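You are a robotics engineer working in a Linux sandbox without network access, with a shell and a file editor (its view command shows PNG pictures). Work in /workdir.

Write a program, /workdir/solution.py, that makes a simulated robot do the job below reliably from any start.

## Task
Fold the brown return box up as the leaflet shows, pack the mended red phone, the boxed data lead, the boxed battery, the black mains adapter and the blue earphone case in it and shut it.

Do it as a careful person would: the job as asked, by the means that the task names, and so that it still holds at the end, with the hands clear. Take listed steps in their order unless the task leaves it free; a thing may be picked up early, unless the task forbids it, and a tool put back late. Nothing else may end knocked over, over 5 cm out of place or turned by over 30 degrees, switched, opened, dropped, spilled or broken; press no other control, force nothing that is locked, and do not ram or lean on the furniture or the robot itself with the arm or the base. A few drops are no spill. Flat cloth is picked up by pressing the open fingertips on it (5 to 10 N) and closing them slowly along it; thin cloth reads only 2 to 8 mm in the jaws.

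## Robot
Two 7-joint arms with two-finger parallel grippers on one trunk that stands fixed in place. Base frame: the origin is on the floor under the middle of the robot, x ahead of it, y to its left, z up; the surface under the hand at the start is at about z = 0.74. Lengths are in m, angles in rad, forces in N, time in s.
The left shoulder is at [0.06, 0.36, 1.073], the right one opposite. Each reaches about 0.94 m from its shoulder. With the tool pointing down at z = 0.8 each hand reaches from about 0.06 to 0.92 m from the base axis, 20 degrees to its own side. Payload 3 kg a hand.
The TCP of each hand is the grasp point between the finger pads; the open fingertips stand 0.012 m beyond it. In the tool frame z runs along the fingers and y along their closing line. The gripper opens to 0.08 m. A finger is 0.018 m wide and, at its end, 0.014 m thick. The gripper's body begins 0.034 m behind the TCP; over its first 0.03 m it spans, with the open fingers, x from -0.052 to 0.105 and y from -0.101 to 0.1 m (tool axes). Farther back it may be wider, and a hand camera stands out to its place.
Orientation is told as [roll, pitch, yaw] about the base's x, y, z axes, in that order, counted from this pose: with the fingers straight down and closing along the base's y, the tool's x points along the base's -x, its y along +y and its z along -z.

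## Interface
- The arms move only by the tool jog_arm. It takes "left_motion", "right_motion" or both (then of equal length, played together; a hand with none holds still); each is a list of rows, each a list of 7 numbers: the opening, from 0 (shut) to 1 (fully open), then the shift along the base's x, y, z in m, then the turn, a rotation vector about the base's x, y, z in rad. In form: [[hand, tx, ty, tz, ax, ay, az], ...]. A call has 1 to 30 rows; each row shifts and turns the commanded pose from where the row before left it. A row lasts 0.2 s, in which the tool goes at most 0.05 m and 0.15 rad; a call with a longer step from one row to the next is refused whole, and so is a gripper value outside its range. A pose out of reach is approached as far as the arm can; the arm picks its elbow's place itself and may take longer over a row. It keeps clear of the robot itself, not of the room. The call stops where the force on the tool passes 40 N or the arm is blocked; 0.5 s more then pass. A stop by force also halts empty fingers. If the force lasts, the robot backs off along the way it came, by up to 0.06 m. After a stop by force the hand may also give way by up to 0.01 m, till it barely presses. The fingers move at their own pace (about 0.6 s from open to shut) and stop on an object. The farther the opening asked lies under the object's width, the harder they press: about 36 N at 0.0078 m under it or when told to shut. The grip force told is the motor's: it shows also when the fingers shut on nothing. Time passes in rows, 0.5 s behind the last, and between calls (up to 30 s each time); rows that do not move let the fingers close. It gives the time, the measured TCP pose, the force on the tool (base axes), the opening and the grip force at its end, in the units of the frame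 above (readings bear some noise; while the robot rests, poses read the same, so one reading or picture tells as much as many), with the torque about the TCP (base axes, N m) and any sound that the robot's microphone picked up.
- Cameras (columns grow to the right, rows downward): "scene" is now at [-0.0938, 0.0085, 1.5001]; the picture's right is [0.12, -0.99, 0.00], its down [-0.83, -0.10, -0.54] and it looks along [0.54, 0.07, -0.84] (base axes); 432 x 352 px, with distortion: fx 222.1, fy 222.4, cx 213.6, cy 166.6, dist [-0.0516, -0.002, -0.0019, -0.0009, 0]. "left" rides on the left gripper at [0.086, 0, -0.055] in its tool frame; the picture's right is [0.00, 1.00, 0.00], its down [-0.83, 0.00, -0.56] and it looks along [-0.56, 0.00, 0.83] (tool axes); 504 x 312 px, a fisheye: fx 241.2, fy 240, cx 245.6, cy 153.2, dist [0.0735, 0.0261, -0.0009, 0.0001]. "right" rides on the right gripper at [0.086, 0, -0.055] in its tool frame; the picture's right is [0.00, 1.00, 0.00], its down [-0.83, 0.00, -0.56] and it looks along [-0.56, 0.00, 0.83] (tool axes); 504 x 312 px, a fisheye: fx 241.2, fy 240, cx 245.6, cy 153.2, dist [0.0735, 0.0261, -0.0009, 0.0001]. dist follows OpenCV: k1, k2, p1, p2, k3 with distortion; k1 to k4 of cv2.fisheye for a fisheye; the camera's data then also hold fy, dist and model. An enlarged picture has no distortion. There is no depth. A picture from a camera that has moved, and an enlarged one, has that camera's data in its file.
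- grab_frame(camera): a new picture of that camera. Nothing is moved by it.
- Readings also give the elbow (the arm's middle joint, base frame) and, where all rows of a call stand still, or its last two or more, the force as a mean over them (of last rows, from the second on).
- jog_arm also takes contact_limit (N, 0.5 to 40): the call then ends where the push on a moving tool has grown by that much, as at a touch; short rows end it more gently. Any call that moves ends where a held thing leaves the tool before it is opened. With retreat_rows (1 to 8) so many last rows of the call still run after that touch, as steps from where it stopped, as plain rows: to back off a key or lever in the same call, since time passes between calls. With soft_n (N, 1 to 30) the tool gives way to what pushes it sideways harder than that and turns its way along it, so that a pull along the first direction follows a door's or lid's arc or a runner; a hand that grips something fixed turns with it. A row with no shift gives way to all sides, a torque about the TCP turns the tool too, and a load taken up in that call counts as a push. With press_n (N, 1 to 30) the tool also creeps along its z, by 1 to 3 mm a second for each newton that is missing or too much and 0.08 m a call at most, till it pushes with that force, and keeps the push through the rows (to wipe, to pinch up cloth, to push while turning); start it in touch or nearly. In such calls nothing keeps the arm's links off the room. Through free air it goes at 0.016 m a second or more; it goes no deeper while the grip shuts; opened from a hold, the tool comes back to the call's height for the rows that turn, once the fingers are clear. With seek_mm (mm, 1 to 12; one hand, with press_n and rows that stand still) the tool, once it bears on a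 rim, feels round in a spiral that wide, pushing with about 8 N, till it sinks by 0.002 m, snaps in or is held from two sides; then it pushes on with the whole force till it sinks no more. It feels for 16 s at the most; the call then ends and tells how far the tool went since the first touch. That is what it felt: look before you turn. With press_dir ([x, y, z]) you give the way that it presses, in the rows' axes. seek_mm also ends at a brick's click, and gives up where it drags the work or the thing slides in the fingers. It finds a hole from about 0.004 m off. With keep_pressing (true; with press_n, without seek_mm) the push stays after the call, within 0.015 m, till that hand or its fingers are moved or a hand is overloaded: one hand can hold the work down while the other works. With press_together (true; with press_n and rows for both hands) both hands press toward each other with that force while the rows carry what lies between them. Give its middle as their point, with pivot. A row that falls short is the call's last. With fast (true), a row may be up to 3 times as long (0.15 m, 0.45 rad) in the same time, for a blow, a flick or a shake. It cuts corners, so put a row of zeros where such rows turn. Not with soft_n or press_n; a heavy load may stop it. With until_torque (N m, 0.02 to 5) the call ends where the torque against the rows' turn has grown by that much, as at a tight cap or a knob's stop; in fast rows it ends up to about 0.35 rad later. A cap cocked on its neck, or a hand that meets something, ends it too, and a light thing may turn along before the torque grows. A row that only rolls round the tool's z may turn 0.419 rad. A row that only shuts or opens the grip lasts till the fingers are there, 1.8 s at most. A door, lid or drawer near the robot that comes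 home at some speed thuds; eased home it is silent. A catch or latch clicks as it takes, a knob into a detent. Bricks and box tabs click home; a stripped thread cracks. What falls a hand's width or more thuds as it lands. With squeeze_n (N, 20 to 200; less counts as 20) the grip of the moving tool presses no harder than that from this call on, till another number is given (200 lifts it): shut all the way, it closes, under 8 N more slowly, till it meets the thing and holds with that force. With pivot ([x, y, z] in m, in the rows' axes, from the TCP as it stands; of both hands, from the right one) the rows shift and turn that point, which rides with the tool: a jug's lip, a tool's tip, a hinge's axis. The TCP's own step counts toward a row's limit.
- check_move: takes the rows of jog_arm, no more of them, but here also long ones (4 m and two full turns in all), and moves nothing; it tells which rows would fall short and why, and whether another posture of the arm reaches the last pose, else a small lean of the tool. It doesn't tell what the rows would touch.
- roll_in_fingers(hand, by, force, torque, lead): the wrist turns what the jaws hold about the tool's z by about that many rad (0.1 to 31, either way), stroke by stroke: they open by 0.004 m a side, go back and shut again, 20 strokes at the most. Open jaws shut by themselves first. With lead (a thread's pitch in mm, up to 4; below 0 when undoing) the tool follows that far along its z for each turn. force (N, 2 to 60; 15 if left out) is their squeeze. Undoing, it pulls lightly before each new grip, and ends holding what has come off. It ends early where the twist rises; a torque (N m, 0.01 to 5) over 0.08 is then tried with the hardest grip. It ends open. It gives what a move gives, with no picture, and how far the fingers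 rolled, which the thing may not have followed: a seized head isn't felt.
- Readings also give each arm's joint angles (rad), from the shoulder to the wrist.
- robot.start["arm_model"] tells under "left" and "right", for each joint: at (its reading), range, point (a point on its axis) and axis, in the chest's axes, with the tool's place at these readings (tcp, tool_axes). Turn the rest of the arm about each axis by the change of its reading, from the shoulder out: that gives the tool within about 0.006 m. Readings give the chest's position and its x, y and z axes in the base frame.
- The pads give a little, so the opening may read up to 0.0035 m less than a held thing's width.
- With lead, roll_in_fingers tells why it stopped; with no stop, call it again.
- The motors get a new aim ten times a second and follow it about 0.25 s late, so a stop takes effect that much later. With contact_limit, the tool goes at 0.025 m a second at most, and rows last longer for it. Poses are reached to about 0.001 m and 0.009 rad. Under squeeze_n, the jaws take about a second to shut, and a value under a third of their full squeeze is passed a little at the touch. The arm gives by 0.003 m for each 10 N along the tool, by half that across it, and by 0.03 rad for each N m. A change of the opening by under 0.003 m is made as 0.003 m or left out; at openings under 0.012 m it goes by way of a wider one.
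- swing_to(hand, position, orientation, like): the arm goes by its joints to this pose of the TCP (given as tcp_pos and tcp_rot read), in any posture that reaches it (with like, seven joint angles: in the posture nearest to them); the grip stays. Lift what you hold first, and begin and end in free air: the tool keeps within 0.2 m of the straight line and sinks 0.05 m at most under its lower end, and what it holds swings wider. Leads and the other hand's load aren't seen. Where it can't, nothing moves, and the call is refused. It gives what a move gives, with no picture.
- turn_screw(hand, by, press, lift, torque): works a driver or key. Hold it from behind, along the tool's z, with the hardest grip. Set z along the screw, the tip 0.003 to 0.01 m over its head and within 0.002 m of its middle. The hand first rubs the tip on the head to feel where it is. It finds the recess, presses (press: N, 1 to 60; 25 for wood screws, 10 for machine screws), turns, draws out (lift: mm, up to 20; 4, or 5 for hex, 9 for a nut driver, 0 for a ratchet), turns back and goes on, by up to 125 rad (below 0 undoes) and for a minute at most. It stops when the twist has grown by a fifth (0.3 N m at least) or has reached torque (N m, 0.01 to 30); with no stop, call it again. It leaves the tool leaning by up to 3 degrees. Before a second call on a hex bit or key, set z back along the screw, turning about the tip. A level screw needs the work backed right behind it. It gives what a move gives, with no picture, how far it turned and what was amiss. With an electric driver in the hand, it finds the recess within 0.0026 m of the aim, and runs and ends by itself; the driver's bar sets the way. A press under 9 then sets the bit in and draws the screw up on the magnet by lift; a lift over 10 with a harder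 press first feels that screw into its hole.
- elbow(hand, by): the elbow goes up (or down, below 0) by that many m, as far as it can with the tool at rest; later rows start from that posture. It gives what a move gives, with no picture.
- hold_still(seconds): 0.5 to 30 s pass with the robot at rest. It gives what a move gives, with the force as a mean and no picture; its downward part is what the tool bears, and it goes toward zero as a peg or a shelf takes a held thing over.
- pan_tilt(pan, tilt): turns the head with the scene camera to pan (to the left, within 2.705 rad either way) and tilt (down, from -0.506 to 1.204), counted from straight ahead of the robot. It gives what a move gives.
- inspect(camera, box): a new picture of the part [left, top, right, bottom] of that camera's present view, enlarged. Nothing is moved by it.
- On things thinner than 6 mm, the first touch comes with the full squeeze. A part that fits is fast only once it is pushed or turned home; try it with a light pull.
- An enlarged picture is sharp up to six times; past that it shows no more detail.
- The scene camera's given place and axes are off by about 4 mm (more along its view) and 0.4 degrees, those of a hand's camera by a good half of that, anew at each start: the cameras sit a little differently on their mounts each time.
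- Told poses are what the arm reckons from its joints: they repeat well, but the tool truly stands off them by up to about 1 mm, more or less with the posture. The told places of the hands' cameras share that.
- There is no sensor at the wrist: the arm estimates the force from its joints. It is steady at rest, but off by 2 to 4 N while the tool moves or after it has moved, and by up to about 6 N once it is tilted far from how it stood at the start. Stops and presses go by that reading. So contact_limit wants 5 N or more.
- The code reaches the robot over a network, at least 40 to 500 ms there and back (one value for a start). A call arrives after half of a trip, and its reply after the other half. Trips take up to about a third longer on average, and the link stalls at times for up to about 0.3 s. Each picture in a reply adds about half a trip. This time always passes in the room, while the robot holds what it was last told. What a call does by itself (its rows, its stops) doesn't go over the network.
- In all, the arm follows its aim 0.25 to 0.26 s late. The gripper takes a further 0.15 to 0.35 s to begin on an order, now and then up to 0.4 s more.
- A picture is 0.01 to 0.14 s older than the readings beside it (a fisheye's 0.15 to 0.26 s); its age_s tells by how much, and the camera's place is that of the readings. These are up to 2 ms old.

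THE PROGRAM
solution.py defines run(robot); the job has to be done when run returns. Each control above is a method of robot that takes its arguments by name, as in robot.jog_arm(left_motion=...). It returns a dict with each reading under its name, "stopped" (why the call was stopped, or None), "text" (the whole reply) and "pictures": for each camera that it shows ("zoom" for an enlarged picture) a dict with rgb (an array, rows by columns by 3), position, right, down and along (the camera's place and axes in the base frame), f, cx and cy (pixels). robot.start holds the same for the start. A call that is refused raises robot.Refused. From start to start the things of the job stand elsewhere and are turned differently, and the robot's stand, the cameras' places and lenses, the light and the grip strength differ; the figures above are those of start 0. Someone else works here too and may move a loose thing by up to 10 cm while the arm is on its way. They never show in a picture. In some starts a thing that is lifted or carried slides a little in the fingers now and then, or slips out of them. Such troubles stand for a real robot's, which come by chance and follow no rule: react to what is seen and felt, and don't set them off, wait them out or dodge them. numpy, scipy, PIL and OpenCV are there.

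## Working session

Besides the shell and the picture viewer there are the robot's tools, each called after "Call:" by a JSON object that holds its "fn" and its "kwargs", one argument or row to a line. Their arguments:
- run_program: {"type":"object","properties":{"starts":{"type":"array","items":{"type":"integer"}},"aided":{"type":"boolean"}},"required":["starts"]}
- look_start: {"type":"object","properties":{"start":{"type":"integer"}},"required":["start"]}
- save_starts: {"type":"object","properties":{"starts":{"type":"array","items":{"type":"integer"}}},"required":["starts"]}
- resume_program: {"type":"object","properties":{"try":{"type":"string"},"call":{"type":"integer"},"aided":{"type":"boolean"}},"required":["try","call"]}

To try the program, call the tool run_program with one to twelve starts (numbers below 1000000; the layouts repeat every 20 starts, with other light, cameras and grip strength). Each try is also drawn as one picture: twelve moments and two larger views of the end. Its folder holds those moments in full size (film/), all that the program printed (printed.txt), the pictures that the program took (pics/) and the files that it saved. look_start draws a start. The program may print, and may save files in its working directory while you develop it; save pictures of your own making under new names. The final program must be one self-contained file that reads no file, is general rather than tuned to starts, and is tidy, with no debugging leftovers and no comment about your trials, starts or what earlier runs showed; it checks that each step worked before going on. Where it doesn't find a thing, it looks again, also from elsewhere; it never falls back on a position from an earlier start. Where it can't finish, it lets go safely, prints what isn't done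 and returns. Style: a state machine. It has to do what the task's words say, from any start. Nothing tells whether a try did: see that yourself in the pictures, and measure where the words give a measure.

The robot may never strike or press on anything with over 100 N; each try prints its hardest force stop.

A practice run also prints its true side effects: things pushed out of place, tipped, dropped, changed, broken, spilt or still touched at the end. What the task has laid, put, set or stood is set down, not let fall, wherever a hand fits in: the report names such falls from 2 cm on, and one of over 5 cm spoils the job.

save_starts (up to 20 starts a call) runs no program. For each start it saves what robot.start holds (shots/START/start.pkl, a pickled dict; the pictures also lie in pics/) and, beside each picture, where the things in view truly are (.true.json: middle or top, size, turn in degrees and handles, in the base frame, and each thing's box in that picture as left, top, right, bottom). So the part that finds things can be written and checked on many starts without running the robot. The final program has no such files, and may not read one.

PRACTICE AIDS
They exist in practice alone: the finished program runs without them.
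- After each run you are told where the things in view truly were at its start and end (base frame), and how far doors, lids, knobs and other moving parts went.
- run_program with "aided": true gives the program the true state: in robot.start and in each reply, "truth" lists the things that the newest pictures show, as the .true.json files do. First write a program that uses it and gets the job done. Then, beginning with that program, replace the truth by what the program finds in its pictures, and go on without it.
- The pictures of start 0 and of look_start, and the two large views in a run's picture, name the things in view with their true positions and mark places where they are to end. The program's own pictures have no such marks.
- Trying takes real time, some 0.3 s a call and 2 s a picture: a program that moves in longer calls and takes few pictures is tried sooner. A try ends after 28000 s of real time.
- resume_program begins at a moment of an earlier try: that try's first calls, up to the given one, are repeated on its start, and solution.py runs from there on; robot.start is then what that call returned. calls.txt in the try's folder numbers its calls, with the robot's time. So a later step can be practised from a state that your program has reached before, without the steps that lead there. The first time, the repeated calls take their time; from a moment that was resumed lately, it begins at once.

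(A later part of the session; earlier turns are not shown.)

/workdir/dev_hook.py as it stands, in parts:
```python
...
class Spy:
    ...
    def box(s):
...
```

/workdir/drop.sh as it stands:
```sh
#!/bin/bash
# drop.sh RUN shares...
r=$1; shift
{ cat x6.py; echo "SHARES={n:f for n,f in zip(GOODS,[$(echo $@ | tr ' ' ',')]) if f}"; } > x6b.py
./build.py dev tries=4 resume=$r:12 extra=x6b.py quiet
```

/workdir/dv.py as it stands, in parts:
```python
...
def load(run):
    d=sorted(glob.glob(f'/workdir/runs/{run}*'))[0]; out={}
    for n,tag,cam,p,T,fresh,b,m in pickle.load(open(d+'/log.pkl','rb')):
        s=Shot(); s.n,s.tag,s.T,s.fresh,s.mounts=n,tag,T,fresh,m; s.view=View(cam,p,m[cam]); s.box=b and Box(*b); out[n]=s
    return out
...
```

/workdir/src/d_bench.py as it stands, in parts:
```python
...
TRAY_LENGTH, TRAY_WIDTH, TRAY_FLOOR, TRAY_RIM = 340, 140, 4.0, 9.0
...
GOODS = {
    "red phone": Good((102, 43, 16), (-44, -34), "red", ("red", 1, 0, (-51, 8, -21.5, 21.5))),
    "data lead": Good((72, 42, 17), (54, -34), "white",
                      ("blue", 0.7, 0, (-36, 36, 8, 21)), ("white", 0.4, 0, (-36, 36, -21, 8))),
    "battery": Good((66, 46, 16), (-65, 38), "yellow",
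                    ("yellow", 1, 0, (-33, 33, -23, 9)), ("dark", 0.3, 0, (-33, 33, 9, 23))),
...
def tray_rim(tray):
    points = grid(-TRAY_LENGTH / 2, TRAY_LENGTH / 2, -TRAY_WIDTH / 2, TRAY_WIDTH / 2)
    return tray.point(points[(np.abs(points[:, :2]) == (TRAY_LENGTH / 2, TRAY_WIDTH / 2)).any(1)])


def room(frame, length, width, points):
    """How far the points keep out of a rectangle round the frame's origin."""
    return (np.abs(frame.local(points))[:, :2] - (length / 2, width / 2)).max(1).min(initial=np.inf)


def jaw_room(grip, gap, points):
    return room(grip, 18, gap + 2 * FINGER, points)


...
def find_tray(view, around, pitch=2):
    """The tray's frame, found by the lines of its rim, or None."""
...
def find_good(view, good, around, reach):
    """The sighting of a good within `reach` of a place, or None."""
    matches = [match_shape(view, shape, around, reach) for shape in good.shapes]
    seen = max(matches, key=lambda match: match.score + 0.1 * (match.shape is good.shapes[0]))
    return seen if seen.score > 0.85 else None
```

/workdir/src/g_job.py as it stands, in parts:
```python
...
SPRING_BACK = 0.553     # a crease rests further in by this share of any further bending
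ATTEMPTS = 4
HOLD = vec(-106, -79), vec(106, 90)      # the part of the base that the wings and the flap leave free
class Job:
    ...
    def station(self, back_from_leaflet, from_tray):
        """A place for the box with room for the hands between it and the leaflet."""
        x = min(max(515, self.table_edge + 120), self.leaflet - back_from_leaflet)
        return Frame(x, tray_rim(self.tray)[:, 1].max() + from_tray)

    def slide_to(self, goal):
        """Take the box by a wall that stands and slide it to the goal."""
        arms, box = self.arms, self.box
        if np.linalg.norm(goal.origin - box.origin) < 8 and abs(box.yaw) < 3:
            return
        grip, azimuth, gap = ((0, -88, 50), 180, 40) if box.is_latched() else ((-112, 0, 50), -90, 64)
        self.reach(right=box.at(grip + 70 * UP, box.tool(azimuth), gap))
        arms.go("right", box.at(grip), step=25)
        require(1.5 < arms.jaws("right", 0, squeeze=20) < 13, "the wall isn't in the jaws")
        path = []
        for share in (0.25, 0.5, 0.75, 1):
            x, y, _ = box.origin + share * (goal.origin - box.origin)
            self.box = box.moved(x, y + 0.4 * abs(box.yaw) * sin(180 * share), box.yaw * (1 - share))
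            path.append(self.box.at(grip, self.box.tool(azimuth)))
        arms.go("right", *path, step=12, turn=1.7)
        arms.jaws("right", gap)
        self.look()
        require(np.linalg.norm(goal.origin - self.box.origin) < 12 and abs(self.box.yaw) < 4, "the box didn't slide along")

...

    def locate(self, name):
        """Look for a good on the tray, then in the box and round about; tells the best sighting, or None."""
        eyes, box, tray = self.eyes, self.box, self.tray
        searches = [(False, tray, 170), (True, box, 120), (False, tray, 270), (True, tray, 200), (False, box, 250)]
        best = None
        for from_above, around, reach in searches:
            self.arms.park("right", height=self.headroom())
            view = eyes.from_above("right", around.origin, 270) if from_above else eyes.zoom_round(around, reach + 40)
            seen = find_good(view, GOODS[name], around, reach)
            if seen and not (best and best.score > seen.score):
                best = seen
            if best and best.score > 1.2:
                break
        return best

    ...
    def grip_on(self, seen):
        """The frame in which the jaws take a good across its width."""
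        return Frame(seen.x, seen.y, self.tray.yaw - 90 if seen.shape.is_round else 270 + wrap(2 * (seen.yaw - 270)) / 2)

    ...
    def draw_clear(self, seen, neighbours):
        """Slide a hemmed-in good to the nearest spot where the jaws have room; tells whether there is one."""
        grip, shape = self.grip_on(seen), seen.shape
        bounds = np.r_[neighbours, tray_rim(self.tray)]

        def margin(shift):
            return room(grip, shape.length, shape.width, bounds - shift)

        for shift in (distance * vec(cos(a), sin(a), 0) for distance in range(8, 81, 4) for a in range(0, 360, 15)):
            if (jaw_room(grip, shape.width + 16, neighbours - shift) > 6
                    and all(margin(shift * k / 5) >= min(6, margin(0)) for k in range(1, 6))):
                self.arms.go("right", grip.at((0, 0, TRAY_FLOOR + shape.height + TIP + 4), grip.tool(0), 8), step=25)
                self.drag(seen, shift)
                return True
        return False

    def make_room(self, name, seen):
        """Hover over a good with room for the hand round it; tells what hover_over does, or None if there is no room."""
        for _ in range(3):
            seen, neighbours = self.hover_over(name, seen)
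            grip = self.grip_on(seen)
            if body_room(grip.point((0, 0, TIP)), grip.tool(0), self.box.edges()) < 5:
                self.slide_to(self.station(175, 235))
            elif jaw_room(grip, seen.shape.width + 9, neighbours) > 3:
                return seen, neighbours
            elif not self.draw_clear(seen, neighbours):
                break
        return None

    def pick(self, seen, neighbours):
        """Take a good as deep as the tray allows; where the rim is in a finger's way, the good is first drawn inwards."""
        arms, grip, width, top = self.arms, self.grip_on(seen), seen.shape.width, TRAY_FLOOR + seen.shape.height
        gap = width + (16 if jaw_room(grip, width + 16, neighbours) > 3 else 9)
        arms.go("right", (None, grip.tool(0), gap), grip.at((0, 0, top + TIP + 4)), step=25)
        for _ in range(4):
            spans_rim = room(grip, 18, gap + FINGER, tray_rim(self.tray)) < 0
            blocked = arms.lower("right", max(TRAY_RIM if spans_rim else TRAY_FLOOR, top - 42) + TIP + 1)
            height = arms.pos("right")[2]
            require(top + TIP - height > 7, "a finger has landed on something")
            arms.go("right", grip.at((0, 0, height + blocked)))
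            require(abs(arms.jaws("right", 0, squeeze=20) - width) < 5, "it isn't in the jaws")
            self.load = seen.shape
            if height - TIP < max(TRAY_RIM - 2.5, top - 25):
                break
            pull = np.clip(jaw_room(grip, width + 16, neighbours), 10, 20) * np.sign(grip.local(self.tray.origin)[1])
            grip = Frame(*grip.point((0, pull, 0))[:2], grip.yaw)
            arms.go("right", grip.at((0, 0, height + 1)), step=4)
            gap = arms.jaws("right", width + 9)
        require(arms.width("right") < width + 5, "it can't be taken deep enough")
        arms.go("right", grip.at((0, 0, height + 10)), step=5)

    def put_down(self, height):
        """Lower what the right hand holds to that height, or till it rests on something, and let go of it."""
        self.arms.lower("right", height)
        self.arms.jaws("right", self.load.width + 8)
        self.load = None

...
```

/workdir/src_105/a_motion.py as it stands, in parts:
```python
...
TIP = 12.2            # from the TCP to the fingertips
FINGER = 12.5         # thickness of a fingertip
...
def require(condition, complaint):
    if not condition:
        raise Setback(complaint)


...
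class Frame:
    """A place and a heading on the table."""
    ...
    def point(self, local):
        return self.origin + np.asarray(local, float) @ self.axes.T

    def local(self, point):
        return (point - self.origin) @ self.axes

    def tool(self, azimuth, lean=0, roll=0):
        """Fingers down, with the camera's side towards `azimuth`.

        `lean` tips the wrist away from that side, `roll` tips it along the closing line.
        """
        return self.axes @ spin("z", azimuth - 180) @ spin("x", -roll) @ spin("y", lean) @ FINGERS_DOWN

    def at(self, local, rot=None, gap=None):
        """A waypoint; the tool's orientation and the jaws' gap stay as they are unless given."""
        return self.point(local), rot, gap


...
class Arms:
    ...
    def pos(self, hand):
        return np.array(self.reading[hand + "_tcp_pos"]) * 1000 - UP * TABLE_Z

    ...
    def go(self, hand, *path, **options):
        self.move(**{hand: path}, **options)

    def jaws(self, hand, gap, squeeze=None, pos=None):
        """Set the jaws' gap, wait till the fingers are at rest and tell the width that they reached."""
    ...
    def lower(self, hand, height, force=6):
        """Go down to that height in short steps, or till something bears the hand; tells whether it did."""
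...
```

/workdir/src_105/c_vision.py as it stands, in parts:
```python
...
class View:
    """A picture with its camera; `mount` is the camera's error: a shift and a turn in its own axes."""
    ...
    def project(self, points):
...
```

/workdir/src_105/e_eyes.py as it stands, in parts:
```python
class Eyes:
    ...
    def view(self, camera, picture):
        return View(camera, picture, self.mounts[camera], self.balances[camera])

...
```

Call:
{"fn": "resume_program", "kwargs": {
  "try": "094_start0",
  "call": 452,
  "aided": true
}}

```text
start 0: the program ran to its end; ended at 1448 s after 409 calls; force stops 1, the hardest at 40 N; side effects: goods tray was pushed out of place; picture: runs/107_start0/film.png
truly, at the start (base frame, m): brown return box middle [0.434, 0.16, 0.741], turned 3.0 degrees; mended red phone middle [0.329, -0.192, 0.752], turned -90.0 degrees; brown return box inside top [0.434, 0.162, 0.743], turned 3.0 degrees; boxed data lead middle [0.404, -0.174, 0.752], turned -90.0 degrees; boxed battery middle [0.478, -0.212, 0.752], turned -90.0 degrees; black mains adapter middle [0.549, -0.168, 0.754], turned -90.0 degrees; blue earphone case middle [0.599, -0.23, 0.753], turned -90.0 degrees; box leaflet middle [0.789, 0.08, 0.873], turned -89.0 degrees; grey goods tray middle [0.461, -0.192, 0.744], turned -90.0 degrees; white charging lead middle [0.567, -0.31, 0.742]; brown return box right side middle [0.576, 0.167, 0.741], turned to 0.0 degrees (shut 90.0, open 0.0); black charging lead middle [0.567, -0.434, 0.742]; brown return box right front ear middle [0.581, 0.049, 0.741], turned to -0.0 degrees (shut 90.0, open 0.0); small flat plug middle [0.666, -0.284, 0.744], turned -90.0 degrees; wide plug middle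 [0.667, -0.336, 0.744], turned -90.0 degrees; brown return box right back ear middle [0.57, 0.284, 0.741], turned to 0.0 degrees (shut 90.0, open 0.0)
truly, at the end (base frame, m): brown return box middle [0.514, 0.108, 0.741], turned 0.0 degrees; mended red phone middle [0.472, 0.071, 0.751], turned 0.0 degrees; brown return box inside top [0.514, 0.109, 0.743], turned 0.0 degrees; boxed data lead middle [0.565, 0.071, 0.751], turned 180.0 degrees; boxed battery middle [0.449, -0.274, 0.754], turned -90.0 degrees; black mains adapter middle [0.557, -0.239, 0.755], turned -81.0 degrees; blue earphone case middle [0.602, -0.292, 0.756], turned -91.0 degrees; grey goods tray middle [0.462, -0.261, 0.746], turned -92.0 degrees; white charging lead middle [0.571, -0.349, 0.742]; black charging lead middle [0.567, -0.434, 0.742]; small flat plug middle [0.665, -0.318, 0.744], turned -77.0 degrees; brown return box lid flap middle [0.513, 0.413, 0.861], turned to 65.7 degrees (shut 90.0, open 0.0); wide plug middle [0.668, -0.337, 0.744], turned -79.0 degrees; round pin plug middle [0.67, -0.408, 0.744], turned -90.0 degrees; wide plug middle [0.667, -0.46, 0.744], turned -90.0 degrees; brown return box front wall middle [0.514, 0.016, 0.772], turned to 89.6 degrees (shut 90.0, open 0.0)
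truly, parts that move: brown return box right side turns from 90 (shut) to 0 (open) degrees: 0 at the start, 0 to 89 on the way, 89 at the end; brown return box right front ear turns from 90 (shut) to 0 (open) degrees: -0 at the start, -0 to -0 on the way, -0 at the end; brown return box right back ear turns from 90 (shut) to 0 (open) degrees: 0 at the start, 0 to 93.7 on the way, 93.5 at the end; brown return box lid flap turns from 90 (shut) to 0 (open) degrees: 65.9 at the start, 65.7 to 65.9 on the way, 65.7 at the end; brown return box left side turns from 90 (shut) to 0 (open) degrees: 91.2 at the start, 91.2 to 91.2 on the way, 91.2 at the end; brown return box wall top turns from 90 (shut) to 0 (open) degrees: 82 at the start, 82 to 82.8 on the way, 82.4 at the end; brown return box front wall turns from 90 (shut) to 0 (open) degrees: 89.6 at the start, 89.6 to 90 on the way, 89.6 at the end; brown return box inner wall turns from 90 (shut) to 0 (open) degrees: 97.3 at the start, 96.8 to 98 on the way, 96.9 at the end
!! 12 pack the red phone @482: stopped in row 4 (right hand): the held thing left the tool; the commanded pose is now the measured one
!! 12 pack the red phone @496: a finger has landed on something
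  let go data lead at [ -39.4 -103.8] -> [  11.3 -118.7   29. ] -156.0 101
!! 13 pack the data lead @557: staged
!! 13 pack the data lead @582: stopped in row 4 (right hand): the force on the tool passed its limit at 40 N (the readings are from after the stop); the commanded pose is now the me
!! 13 pack the data lead @647: it can't be taken deep enough
!! 14 pack the battery @739: it can't be taken deep enough
!! 14 pack the battery @779: it can't be taken deep enough
!! 14 pack the battery @819: it can't be taken deep enough
!! 14 pack the battery @860: it can't be taken deep enough
   q [-0.522, -0.33, 0.014, 2.592, 0.009, 0.881, -1.302] [0.089, 0.344, 0.08, 2.683, -0.215, 0.115, -1.194]
   {'lf': 65.7, 'fw': 89.6}
end state 14/19 calls 861 clock 1447.7 real 748
```

```bash
cd /workdir; cat tr.sh; ./tr.sh 107 476 500 120; echo ...; ./tr.sh 107 558 650 110 | awk 'NR<8 || /good@|look|!!|stopped/ || NR%3==0' | cut -c1-130
```

```text
#!/bin/bash
# tr.sh RUN FROM TO
awk -v a=$2 -v b=$3 '/^[0-9]+ .* (jog_|hold|swin) t=/{n=$1} n>=a && n<=b' /workdir/runs/$1*/trace.txt | grep -v "hold t=\|^    fit\|^    drift" | sed -E 's/^([0-9]+) .* (jog_|swin) t=[0-9.]+/\1/;s/stopped in row [0-9]+ \((left|right) hand\): //;s/the held thing left the tool.*measured one/SLIP/;s/\(the readings.*//;s/\[ /[/g;s/ \]/]/g' | cut -c1-${4:-130}
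476 r[-177.2 -178. 19.4] F[-2.4 -0.5 0.3] w52.7
477 r[-177. -177.9 18.1] F[-2. 0. -0.8] w52.7
478 r[-177.2 -178. 18.] F[-2.2 -0.1 -0.7] w52.7
479 r[-177.3 -178. 18.6] F[-2.7 0.2 -0.5] w42.8
481 r[-177.6 -178.1 28.7] F[-2.8 -1. -2.5] w42.8
482 r[-176.1 -177.1 94.5] F[-3.4 -0.8 -1.1] w33.3 SLIP
!! 12 pack the red phone @482: SLIP
483 r[-176.1 -177.1 94.5] F[-3.6 -0.7 -1.2] w53.7
484 r[-176.3 -176.8 164.6] F[-1.7 0.2 -1.3] w53.7
485 l[-93.7 571.9 270.5] F[-0.1 -0.6 1.1] w0.0 r[-72.4 -427.8 270.3] F[-3.1 -1.3 -1.3] w53.7
  look@486 (519,-11,0.6) err 0.5 -1.3 0.6 q=0.78
487 r[-72.5 -428.8 270.3] F[-3.2 -0.8 -1.4] w53.7
    good@488 red phone scene (array([342.4, -194.4]), 268, 0, 1.5) (array([343., -192.,  752.]), -90.0, 0)
489 r[-178.8 -180.8 130.2] F[-2.4 -1.2 -0.3] w58.7
490 r[-178.3 -182. 110.2] F[-1.8 -0.3 -0.5] w58.7
    good@492 red phone right (array([342.4, -190.4]), 270, 0, 1.48) (array([343., -192.,  752.]), -90.0, 0)
    good@492 earphone case right None (array([599., -230.,  753.]), -90.0, 0)
    good@492 battery right (array([465.4, -212.4]), 90, 0, 1.3) (array([478., -212.,  752.]), -90.0, 0)
    good@492 mains adapter right None (array([549., -168.,  754.]), -90.0, 0)
    good@492 data lead right (array([406.4, -173.4]), 270, 0, 1.4) (array([405., -174.,  752.]), -90.0, 0)
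493 r[-177.6 -177.3 36.7] F[-1.5 -1.5 -0.3] w53.7
494 r[-177.5 -177.4 34.3] F[-2.4 -1.5 -1.2] w53.7
495 r[-177.3 -178.3 33.2] F[-3.3 -3. 3.4] w53.5
496 r[-177.2 -178. 32.7] F[-4.2 -4.8 9.3] w53.5
!! 12 pack the red phone @496: a finger has landed on something
497 r[-177.1 -178. 32.9] F[-2.1 -1.4 -1.3] w73.7
498 r[-177.9 -178. 99.] F[-1.4 -1.4 -1.4] w73.7
499 l[-93. 572. 269.5] F[-0.3 -0.2 1.5] w0.0 r[-72.7 -429.5 269.] F[-2.2 -0.2 -1.] w73.7
  look@500 (518,-11,0.6) err 0.5 -1.4 0.6 q=0.78
...
558 r[-38.3 -104.4 95.1] F[-2.5 0. -1.6] w75.7
559 r[-38.7 -104.4 164.9] F[-1.8 -0.7 -0.7] w75.7
560 l[-92.3 571.7 270.5] F[0. 0.3 1.5] w0.0 r[-72.5 -429.3 269.1] F[-2.2 -1. -0.8] w75.7
  look@561 (518,-11,0.6) err 0.5 -1.4 0.6 q=0.79
562 r[-72.8 -427.7 270.1] F[-1.8 -0.7 -0.9] w75.7
    good@563 data lead scene None (array([531., -130.,  769.]), -156.0, 101)
564 r[-72.9 -427.2 270.2] F[-1.1 -0.9 -0.4] w75.7
    good@567 data lead right (array([532.5, -135.4]), 26, 2, 1.29) (array([531., -130.,  769.]), -156.0, 101)
    good@571 data lead right (array([545.5, -126.4]), 24, 2, 1.48) (array([531., -130.,  769.]), -156.0, 101)
    good@575 data lead right (array([548.5, -126.4]), 24, 2, 1.46) (array([531., -130.,  769.]), -156.0, 101)
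    good@575 earphone case right (array([599.5, -230.4]), 0, 0, 1.36) (array([600., -230.,  753.]), -90.0, 0)
    good@575 mains adapter right (array([547.5, -158.4]), 271, 0, 1.15) (array([550., -168.,  754.]), -90.0, 0
    good@575 battery right None (array([479., -212.,  752.]), -90.0, 0)
579 r[3.5 -87.1 61.2] F[-2.2 -1.2 23.1] w39.8
!! 13 pack the data lead @582: the force on the tool passed its limit at 40 N 
585 l[-95. 453.3 270.4] F[0.6 -0.7 -0.3] w0.0 r[-65.1 -546.1 269.7] F[-2.1 -0.5 -1.4] w29.3
  look@588 (519,8,0.7) err 0.3 -1.5 -0.3 q=0.81
    good@590 data lead scene (array([547.4, -112.4]), 0, 2, 0.87) (array([529., -104.,  761.]), -179.0, 45)
    good@594 data lead right (array([532.3, -105.5]), 0, 2, 1.3) (array([529., -104.,  761.]), -179.0, 45)
    good@598 data lead right (array([542.3, -104.5]), 0, 2, 1.08) (array([529., -104.,  761.]), -179.0, 45)
    good@598 earphone case right (array([603.3, -233.5]), 0, 0, 1.12) (array([600., -230.,  753.]), -90.0, 0)
    good@598 mains adapter right (array([550.3, -168.5]), 281, 0, 1.41) (array([555., -178.,  754.]), -81.0, 0
    good@598 battery right (array([480.3, -215.5]), 269, 0, 1.72) (array([479., -212.,  752.]), -90.0, 0)
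602 r[-0.2 -86.9 50.8] F[-2.6 -0.5 -0.7] w40.0
606 r[-0.2 -87.5 50.6] F[-1.5 -1.2 -0.4] w39.5
  look@608 (514,106,0.3) err 0.0 -1.6 0.3 q=0.89 l=8/5
609 r[27.3 -210.8 130.8] F[-2.6 -0.9 -1.2] w34.5
    good@612 data lead right (array([525.3, -99.5]), 180, 0, 1.53) (array([529., -99., 748.]), -179.0, 0)
613 r[10.8 -206.4 129.9] F[-1.4 -0.6 -0.8] w57.5
    good@616 data lead right (array([524.3, -99.5]), 180, 0, 1.54) (array([529., -99., 748.]), -179.0, 0)
    good@616 earphone case right (array([603.3, -234.5]), 0, 0, 1.0) (array([599., -232.,  753.]), -90.0, 0)
    good@616 mains adapter right (array([551.3, -169.5]), 278, 0, 1.38) (array([555., -179.,  754.]), -81.0, 0
    good@616 battery right (array([480.3, -215.5]), 271, 0, 1.67) (array([478., -213.,  752.]), -90.0, 0)
617 r[8.6 -206.3 37.1] F[-2. -1. -1.2] w57.5
620 r[9.2 -206.2 31.1] F[-2.3 -0.8 -0.9] w57.5
623 r[9.3 -206.2 24.6] F[-3.3 0.3 -0.2] w57.5
626 r[9.1 -206. 22.9] F[-1.8 -0.8 -0.4] w40.0
630 r[8.8 -216.1 22.7] F[-2.6 0.5 -0.9] w51.0
634 r[8.8 -224.8 24.] F[-2.6 2. -1.6] w40.0
637 r[8.9 -225.7 22.7] F[-2.4 0.3 -1.4] w51.0
641 r[9. -235.9 23.8] F[-2. 0.4 -0.9] w51.0
644 r[8.7 -235.5 22.2] F[-2.2 0.2 -0.9] w40.0
!! 13 pack the data lead @647: it can't be taken deep enough
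650 l[-91.8 453.9 270.2] F[-0.4 0.2 0.9] w0.0 r[-67.5 -546.5 269.8] F[-2.7 -0.9 -1.6] w71.0
  look@651 (514,106,0.2) err 0.2 -1.7 0.2 q=0.90 l=8/5
```

```bash
cd /workdir; ./py <<E
L=load('107')
ks=[n for n,s in L.items() if 480<n<720]; print([(n,L[n].view.camera[0]) for n in ks])
ks=[n for n in ks if L[n].view.camera=='right'][:9]; print(ks)
ims=[L[n].view.picture['rgb'][...,::-1] for n in ks]
while len(ims)<9: ims.append(ims[0]*0)
cv2.imwrite('v/m.png',np.vstack([np.hstack(ims[i:i+3]) for i in (0,3,6)]))
E
```

```text
[(486, 's'), (488, 's'), (492, 'r'), (500, 's'), (502, 's'), (506, 'r'), (531, 'r'), (533, 's'), (537, 'r'), (556, 'r'), (557, 's'), (561, 's'), (563, 's'), (567, 'r'), (571, 'r'), (575, 'r'), (578, 's'), (586, 's'), (587, 's'), (588, 's'), (590, 's'), (594, 'r'), (598, 'r'), (601, 's'), (608, 's'), (612, 'r'), (616, 'r'), (651, 's'), (653, 's'), (657, 'r'), (701, 'r'), (705, 's'), (709, 'r')]
[492, 506, 531, 537, 556, 567, 571, 575, 594]
```

View /workdir/v/m.png

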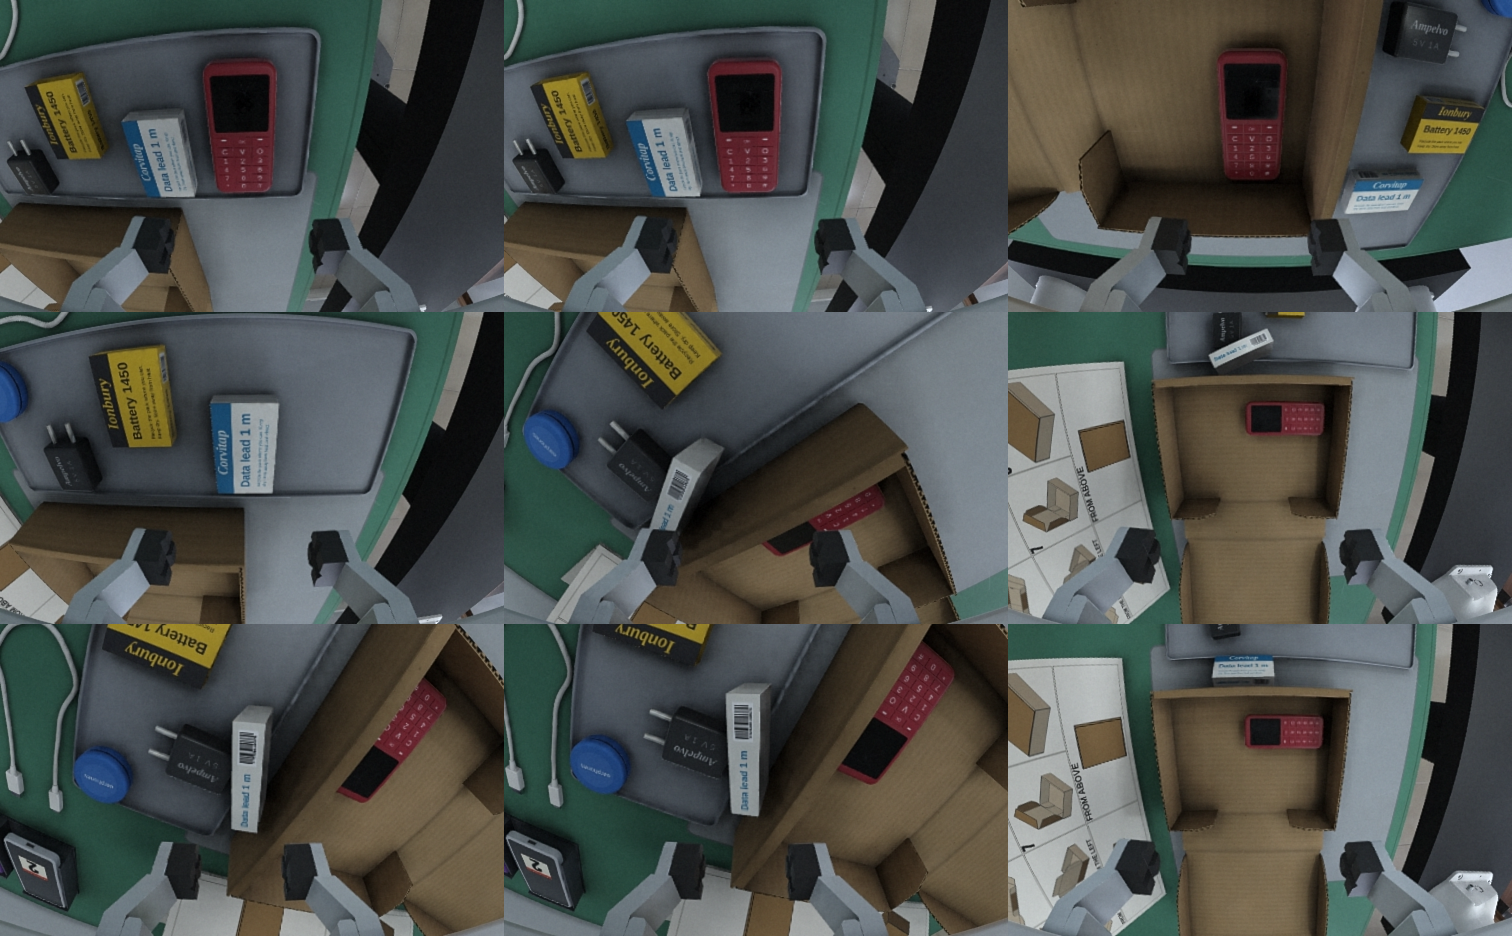

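```bash
cd /workdir; python3 - <<'E'
p='src/g_job.py'; s=open(p).read()
def rep(a,b):
    global s
    assert s.count(a)==1,a
    s=s.replace(a,b)
rep('ATTEMPTS = 4','ATTEMPTS = 6')
rep('''    def slide_to(self, goal):
        """Take the box by a wall that stands and slide it to the goal."""''','''    def slide_to(self, goal, u=0):
        """Take the box by a wall that stands, the front wall at u, and slide it to the goal."""''')
rep('((0, -88, 50), 180, 40) if','((u, -88, 50), 180, 40) if')
rep('''            seen = find_good(view, GOODS[name], around, reach)
            if seen and not''','''            if around is tray and not from_above:
                self.tray = find_tray(view, tray) or self.tray
            seen = find_good(view, GOODS[name], around, reach)
            if seen and not''')
rep('''            if (jaw_room(grip, shape.width + 16, neighbours - shift) > 6
                    and all(margin(shift * k / 5) >= min(6, margin(0)) for k in range(1, 6))):''',
'''            way_is_free = all(margin(shift * k / 5) >= min(6, margin(0)) for k in range(1, 6))
            if way_is_free and jaw_room(shape, grip, neighbours - shift) > 7:''')
rep('''                self.slide_to(self.station(175, 235))
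            elif jaw_room(grip, seen.shape.width + 9, neighbours) > 3:''','''                self.slide_to(self.station(175, 235), 70 if self.box.local(seen.origin)[0] < 0 else -70)
            elif jaw_room(seen.shape, grip, neighbours) > 3:''')
a=s.index('    def pick('); b=s.index('    def put_down(')
s=s[:a]+'''    def pick(self, seen, neighbours):
        """Take a good as deep as the tray allows; where the rim is in a finger's way, the good is first drawn off it."""
        arms, grip, shape = self.arms, self.grip_on(seen), seen.shape
        top, gap = TRAY_FLOOR + shape.height, shape.width + 16
        arms.go("right", (None, grip.tool(0), gap), grip.at((0, 0, top + TIP + 4)), step=25)
        for regrips_left in (3, 2, 1, 0):
            rim = grip.local(tray_rim(self.tray))
            rim = rim[np.abs(rim[:, 0]) < 12, 1]      # where the rim crosses the jaws' line
            floor = TRAY_RIM if (np.abs(rim) < (gap + FINGER) / 2).any() else TRAY_FLOOR
            blocked = arms.lower("right", max(floor, top - 42) + TIP + 1)
            height = arms.pos("right")[2]
            require(top + TIP - height > 7, "a finger has landed on something")
            arms.go("right", grip.at((0, 0, height + blocked)))
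            require(abs(arms.jaws("right", 0, squeeze=20) - shape.width) < 5, "it isn't in the jaws")
            self.load = shape
            sides = np.unique(np.sign(rim[np.abs(rim) < gap / 2 + FINGER + 6]))
            if height - TIP < max(TRAY_RIM - 2.5, top - 25) or len(sides) != 1 or not regrips_left:
                break
            grip = Frame(*grip.point((0, -sides[0] * np.clip(jaw_room(shape, grip, neighbours), 10, 20), 0))[:2], grip.yaw)
            arms.go("right", grip.at((0, 0, height + 1)), step=4)
            gap = arms.jaws("right", shape.width + 9)
        arms.go("right", grip.at((0, 0, height + 10)), step=5)

'''+s[b:]
open(p,'w').write(s)
p='src/d_bench.py'; s=open(p).read()
rep('''def jaw_room(grip, gap, points):
    return room(grip, 18, gap + 2 * FINGER, points)''','''def jaw_room(shape, grip, points):
    return room(grip, 18, shape.width + 16 + 2 * FINGER, points)''')
open(p,'w').write(s)
E
cat > t_tray.py <<'E'
from dv import *
for r in sys.argv[1:]:
    L=load(r); st=pickle.load(open(sorted(glob.glob(f'runs/{r}*'))[0]+'/states.pkl','rb')); bal=list(st.values())[-1].get('bal'); out=[]
    for s in L.values():
        if not s.tag.startswith('pack') or s.view.camera!='scene' or 'grey goods tray' not in s.fresh: continue
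        v=View(s.view.camera,s.view.picture,s.mounts[s.view.camera],np.array(bal[s.view.camera]) if bal else 1)
        T=s.T['grey goods tray']; tray=Frame(*np.array(T['centre'][:2])*1000,T['yaw']+90)
        if np.linalg.norm(v.project(tray.origin)-(v.picture['rgb'].shape[1]/2,v.picture['rgb'].shape[0]/2))>60: continue
        f=find_tray(v,Frame(tray.x+5,tray.y-7)); out.append(f and tuple(int(round(x)) for x in (f.x-tray.x,f.y-tray.y,f.yaw-tray.yaw)))
    t=list(st.values())[1]['job']['tray']; print(r,'yaw',tray.yaw,'survey',np.array(t[1:])-(tray.x,tray.y,tray.yaw),out)
E
python3 t_tray.py 094 099_start2 099_start4 099_start5 099_start6 099_start11 099_start12 101 107
```

```text
Traceback (most recent call last):
  File "/workdir/t_tray.py", line 10, in <module>
    t=list(st.values())[1]['job']['tray']; print(r,'yaw',tray.yaw,'survey',np.array(t[1:])-(tray.x,tray.y,tray.yaw),out)
                                                         ^^^^
NameError: name 'tray' is not defined
```

```bash
cd /workdir; sed -i "s/ or 'grey goods tray' not in s.fresh: continue/ or 'grey goods tray' not in s.T: continue/" t_tray.py; python3 t_tray.py 094 099_start2 099_start4 099_start5 099_start6 099_start11 099_start12 101 107
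```

```text
Traceback (most recent call last):
  File "/workdir/t_tray.py", line 10, in <module>
    t=list(st.values())[1]['job']['tray']; print(r,'yaw',tray.yaw,'survey',np.array(t[1:])-(tray.x,tray.y,tray.yaw),out)
                                                         ^^^^
NameError: name 'tray' is not defined
```

```bash
cd /workdir; ./py <<E
for r in ('094','099_start2','107'):
    L=load(r); print(r,{s.tag for s in L.values() if s.tag.startswith('pack')},[k for k in L[max(L)].T if 'tray' in k])
E
sed -i "s/^    t=list(st.values())\[1\]/    if not out: continue\n    t=list(st.values())[1]/" t_tray.py; python3 t_tray.py 094 099_start2 099_start4 099_start5 099_start6 099_start11 099_start12 101 107
```

```text
094 set() ['grey goods tray']
099_start2 {'pack the red phone', 'pack the mains adapter', 'pack the battery', 'pack the earphone case', 'pack the data lead'} ['grey goods tray']
107 {'pack the red phone', 'pack the battery', 'pack the data lead'} ['grey goods tray']
099_start2 yaw 0.0 survey [-1.4 -2.2  0. ] [(-3, -3, 0), (-1, -3, 0), (-3, -3, 0), (-3, -3, 0), (-3, -3, 0)]
099_start4 yaw 0.0 survey [ 0.6 -2.5  0. ] [(-3, -5, 0), (-3, -7, 0), (-3, -5, 0), (-3, -5, 0), (-3, -5, 0)]
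099_start5 yaw 0.0 survey [ 2.9 -3.1  0. ] [(3, -5, 0), (-1, -5, 0), (-1, -5, 0), (-1, -5, 0), (-1, -5, 0)]
099_start6 yaw 0.0 survey [0.7 1.6 0. ] [(-1, 3, 0), (-1, 3, 0), (-1, 3, 0), (-1, 3, 0), (-1, 3, 0)]
099_start11 yaw 0.0 survey [3.8 1.4 0. ] [(3, 3, 0), (-1, 3, 0), (-1, 3, 0), (-1, 3, 0), (-1, -5, 0)]
099_start12 yaw 0.0 survey [ 3.3 -2.3  0. ] [(5, -3, 0), (-1, -3, 0), (-1, -3, 0), (-1, -3, 0), (-1, -3, 0)]
107 yaw -2.0 survey [ 1.4 62.6  2. ] [(1, -7, 0), (-1, -7, 0), (-3, -7, 0), (-1, -7, 0), (-1, -7, 0), (-1, -7, 0), (-1, -7, -1), (1, -3, 0), (1, -3, 0), (1, -3, 0), (1, -3, 0)]
```

```bash
cd /workdir; python3 - <<'E'
p='src/g_job.py'; s=open(p).read()
def rep(a,b):
    global s
    assert s.count(a)==1,a
    s=s.replace(a,b)
rep('''            if around is tray and not from_above:
                self.tray = find_tray(view, tray) or self.tray
''','''            if around is tray and not from_above:
                self.follow_tray(view)
''')
rep('''    def locate(self, name):''','''    def follow_tray(self, view):
        tray = find_tray(view, self.tray)
        if tray and np.linalg.norm(tray.origin - self.tray.origin) > 12:
            self.tray = tray

    def locate(self, name):''')
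open(p,'w').write(s)
E
sed -i 's/tries=4/tries=6/' drop.sh; ./drop.sh 094 0.75 0.45 0.55 0.3 0.5
```

```text
try 094_start0 call 452
```

Call:
{"fn": "resume_program", "kwargs": {
  "try": "094_start0",
  "call": 452,
  "aided": true
}}

```text
start 0: the program ran to its end; ended at 1692 s after 534 calls; force stops 2, the hardest at 64 N; side effects: home battery was dropped, not set down; boxed battery was let fall 8 cm into its place; picture: runs/108_start0/film.png
truly, at the start (base frame, m): brown return box middle [0.434, 0.16, 0.741], turned 3.0 degrees; mended red phone middle [0.329, -0.192, 0.752], turned -90.0 degrees; brown return box inside top [0.434, 0.162, 0.743], turned 3.0 degrees; boxed data lead middle [0.404, -0.174, 0.752], turned -90.0 degrees; boxed battery middle [0.478, -0.212, 0.752], turned -90.0 degrees; black mains adapter middle [0.549, -0.168, 0.754], turned -90.0 degrees; blue earphone case middle [0.599, -0.23, 0.753], turned -90.0 degrees; box leaflet middle [0.789, 0.08, 0.873], turned -89.0 degrees; grey goods tray middle [0.461, -0.192, 0.744], turned -90.0 degrees; white charging lead middle [0.567, -0.31, 0.742]; brown return box right side middle [0.576, 0.167, 0.741], turned to 0.0 degrees (shut 90.0, open 0.0); black charging lead middle [0.567, -0.434, 0.742]; brown return box right front ear middle [0.581, 0.049, 0.741], turned to -0.0 degrees (shut 90.0, open 0.0); small flat plug middle [0.666, -0.284, 0.744], turned -90.0 degrees; wide plug middle [0.667, -0.336, 0.744], turned -90.0 degrees; brown return box right back ear middle [0.57, 0.284, 0.741], turned to 0.0 degrees (shut 90.0, open 0.0)
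truly, at the end (base frame, m): brown return box middle [0.515, -0.011, 0.741], turned 0.0 degrees; mended red phone middle [0.497, -0.062, 0.764], turned -2.0 degrees; brown return box inside top [0.515, -0.009, 0.743], turned 0.0 degrees; boxed data lead middle [0.558, -0.035, 0.751], turned -7.0 degrees; boxed battery middle [0.482, -0.031, 0.751], turned -2.0 degrees; blue earphone case middle [0.594, 0.031, 0.752], turned 135.0 degrees; black charging lead middle [0.567, -0.434, 0.742]; white charging lead middle [0.568, -0.558, 0.742]; white charging lead middle [0.567, -0.31, 0.742]; wide plug middle [0.667, -0.46, 0.744], turned -90.0 degrees; round pin plug middle [0.67, -0.408, 0.744], turned -90.0 degrees; small flat plug middle [0.666, -0.532, 0.744], turned -90.0 degrees; wide plug middle [0.667, -0.336, 0.744], turned -90.0 degrees; grey goods tray middle [0.462, -0.192, 0.744], turned -90.0 degrees; wide plug middle [0.667, -0.584, 0.744], turned -90.0 degrees; small flat plug middle [0.666, -0.284, 0.744], turned -90.0 degrees
truly, parts that move: brown return box right side turns from 90 (shut) to 0 (open) degrees: 0 at the start, 0 to 89.3 on the way, 89.3 at the end; brown return box right front ear turns from 90 (shut) to 0 (open) degrees: -0 at the start, -0 to 90.3 on the way, 89.6 at the end; brown return box right back ear turns from 90 (shut) to 0 (open) degrees: 0 at the start, 0 to 93.7 on the way, 89.7 at the end; brown return box lid flap turns from 90 (shut) to 0 (open) degrees: 65.9 at the start, 65.9 to 106.6 on the way, 87.9 at the end; brown return box left side turns from 90 (shut) to 0 (open) degrees: 91.2 at the start, 88.6 to 91.2 on the way, 89.3 at the end; brown return box wall top turns from 90 (shut) to 0 (open) degrees: 82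 at the start, 81.6 to 82.6 on the way, 82.1 at the end; brown return box front wall turns from 90 (shut) to 0 (open) degrees: 89.6 at the start, 89.6 to 90.4 on the way, 89.6 at the end; brown return box inner wall turns from 90 (shut) to 0 (open) degrees: 97.3 at the start, 97.1 to 98.1 on the way, 97.2 at the end
  let go red phone at [-77.6 -70.1] -> [-77.2 -73.   72. ] -23.0 3
!! 12 pack the red phone @487: staged
!! 12 pack the red phone @536: the red phone isn't in its place in the box
  let go data lead at [ -37.8 -100. ] -> [ -50.2 -163.    28. ] 98.0 180
!! 13 pack the data lead @590: staged
!! 13 pack the data lead @617: a finger has landed on something
!! 13 pack the data lead @636: a finger has landed on something
  let go battery at [-51.1 -64.7] -> [-34.5 -29.7  11. ] -2.0 0
!! 14 pack the battery @719: staged
  let go mains adapter at [ 27.1 -83.6] -> [  28.8 -104.2   34. ] -91.0 85
!! 15 pack the mains adapter @752: staged
!! 15 pack the mains adapter @774: stopped in row 3 (right hand): the force on the tool passed its limit at 64 N (the readings are from after the stop); the commanded pose is now the me
!! 15 pack the mains adapter @814: the mains adapter isn't under the hand
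  let go earphone case at [  71.7 -145.8] -> [  70.9 -143.2    9. ] -136.0 0
!! 16 pack the earphone case @885: staged
!! 17 check the contents @928: stopped in row 3 (right hand): the force on the tool passed its limit at 60 N (the readings are from after the stop); the commanded pose is now the me
end state 19/19 calls 986 clock 1692.1 real 965
```

```bash
cd /workdir; ./tr.sh 108 753 816 100 | grep -v "None" | awk '/good@|look|!!|passed/ || NR%4==0' | sed 's/array//g' | cut -c1-120; echo; ./tr.sh 108 915 950 100 | grep -v "None" | awk '/good@|look|!!|passed/ || NR%4==0' | sed 's/array//g' | cut -c1-120; ./py <<E
L=load('108')
ks=[n for n in L if L[n].view.camera=='right']; print(ks)
pick=lambda n:min(ks,key=lambda k:abs(k-n))
ks=[pick(n) for n in (486,497,536,560,600,765,790,814,922)]; print(ks)
ims=[L[n].view.picture['rgb'][...,::-1] for n in ks]
cv2.imwrite('v/m.png',np.vstack([np.hstack(ims[i:i+3]) for i in (0,3,6)]))
E
```

```text
  look@756 (519,-20,-0.4) err 0.8 -1.4 0.6 q=0.79
    good@758 mains adapter scene (([563.4, -128.4]), 0, 2, 1.1) (([547., -125.,  774.]), -
760 r[0.8 -19.4 260.] F[-1.2 -1.3 -1.3] w79.5
    good@762 mains adapter right (([545.8, -124.5]), -1, 2, 1.23) (([547., -125.,  774.]),
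    good@766 mains adapter right (([528.8, -121.5]), -1, 2, 1.21) (([547., -125.,  774.]),
    good@770 mains adapter right (([532.8, -122.5]), 177, 2, 1.23) (([547., -125.,  774.])
    good@770 earphone case right (([599.8, -229.5]), 0, 0, 1.23) (([600., -230.,  753.]), 
774 r[-69.4 -87.1 58.] F[-2.3 -0. 2.4] w39.5 the force on the tool passed its limit at 64 N 
!! 15 pack the mains adapter @774: the force on the tool passed its limit at 64 N 
  look@778 (519,-20,-0.3) err 0.8 -1.4 0.7 q=0.79
    good@780 mains adapter scene (([563.4, -128.4]), 0, 2, 1.1) (([547., -125.,  774.]), -
782 r[0. -20.2 260.7] F[-1.8 -0.6 -1.] w79.5
    good@784 mains adapter right (([545.8, -124.4]), -1, 2, 1.2) (([547., -125.,  774.]), 
    good@786 mains adapter scene (([563.4, -127.4]), 1, 2, 1.13) (([547., -125.,  774.]), 
787 r[-66.4 -419.1 269.8] F[-1.6 -0.1 -1.6] w79.5
    good@790 mains adapter right (([557.4, -106.4]), 0, 1, 0.87) (([547., -125.,  774.]), 
    good@792 mains adapter scene (([563.8, -128.4]), -2, 2, 1.08) (([547., -125.,  774.]),
    good@796 mains adapter right (([569.8, -124.4]), 175, 2, 1.07) (([547., -125.,  774.])
797 r[51.6 -103.9 130.2] F[-3.2 -0.7 -0.4] w35.5
    good@800 mains adapter right (([563.8, -123.4]), 175, 2, 1.19) (([547., -125.,  774.])
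    good@800 earphone case right (([600.8, -230.4]), 0, 0, 1.43) (([600., -230.,  753.]), 
801 r[-70.5 -88.1 209.] F[-1.8 -1.1 -1.8] w39.5
807 r[-67.1 -90.9 59.2] F[-2.1 -14.8 23.2] w9.2
  look@810 (516,101,-0.9) err 0.4 -1.6 0.1 q=0.91 l=8/5
811 r[51.7 -223.7 129.8] F[-2.6 -0.3 -1.7] w36.2
!! 15 pack the mains adapter @814: the mains adapter isn't under the hand
816 r[51.5 -223.4 179.6] F[-2.9 -0.6 -1.5] w56.3

918 r[75. 40.6 21.9] F[-1.7 -0.4 -0.1] w56.0
    good@921 earphone case right (([592. , 143.2]), 0, 0, 1.33) (([595., 143., 752.]), 133
922 r[0.4 -19.2 260.3] F[-1.3 0.3 -0.7] w80.0
    good@924 red phone right (([494.4,  41.4]), -3, 2, 0.87) (([496.,  43., 764.]), -4.0, 
    good@924 data lead right (([557.4,  70.4]), 177, 1, 1.32) (([557.,  69., 751.]), -4.0,
    good@924 battery right (([482.4,  76.4]), -6, 0, 1.03) (([483.,  76., 751.]), -3.0, 0)
    good@924 mains adapter right (([533.4, 138.4]), 180, 0, 1.42) (([524., 140., 753.]), -
    good@924 earphone case right (([596.4, 144.4]), 0, 0, 1.44) (([595., 143., 752.]), 133
928 r[0.7 -87.4 58.] F[-3.8 0.5 0.6] w40.0 the force on the tool passed its limit at 60 N 
!! 17 check the contents @928: the force on the tool passed its limit at 60 N 
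931 l[-104. 456.8 270.4] F[-0.3 1. -0.3] w0.0 r[-58.7 -542. 270.] F[-2.1 -0.4 -1.5] w60.0
  look@934 (516,101,-0.9) err 0.4 -1.6 0.1 q=0.90 l=8/5 f=61/66
935 r[-0.3 -21.1 260.] F[-2.5 -0.1 -0.6] w80.0
944 r[-58.7 -541. 270.6] F[-2. -0.6 0.] w80.0
    good@945 red phone scene (([502.4,  46.6]), -2, 2, 1.1) (([496.,  48., 764.]), -3.0, 9
950 r[-57.6 -542.6 269.6] F[-2.8 0.3 -1.] w80.0
    good@951 red phone scene (([500.4,  47.4]), -1, 2, 1.06) (([496.,  48., 764.]), -3.0, 
    good@951 data lead right (([559.4,  74.4]), 173, 1, 1.31) (([558.,  74., 751.]), -7.0,
    good@951 battery right (([481.4,  74.4]), -4, 2, 1.09) (([483.,  80., 751.]), -3.0, 0)
    good@951 mains adapter right (([532.4, 138.4]), 180, 0, 1.49) (([524., 140., 753.]), -
    good@951 earphone case right (([596.4, 144.4]), 0, 0, 1.45) (([595., 143., 752.]), 133
[462, 486, 497, 503, 536, 544, 564, 570, 589, 600, 604, 612, 627, 631, 646, 650, 692, 700, 718, 731, 751, 762, 766, 770, 784, 790, 796, 800, 814, 824, 851, 859, 884, 895, 921, 924, 937, 943, 949]
[486, 497, 536, 564, 600, 766, 790, 814, 921]
```

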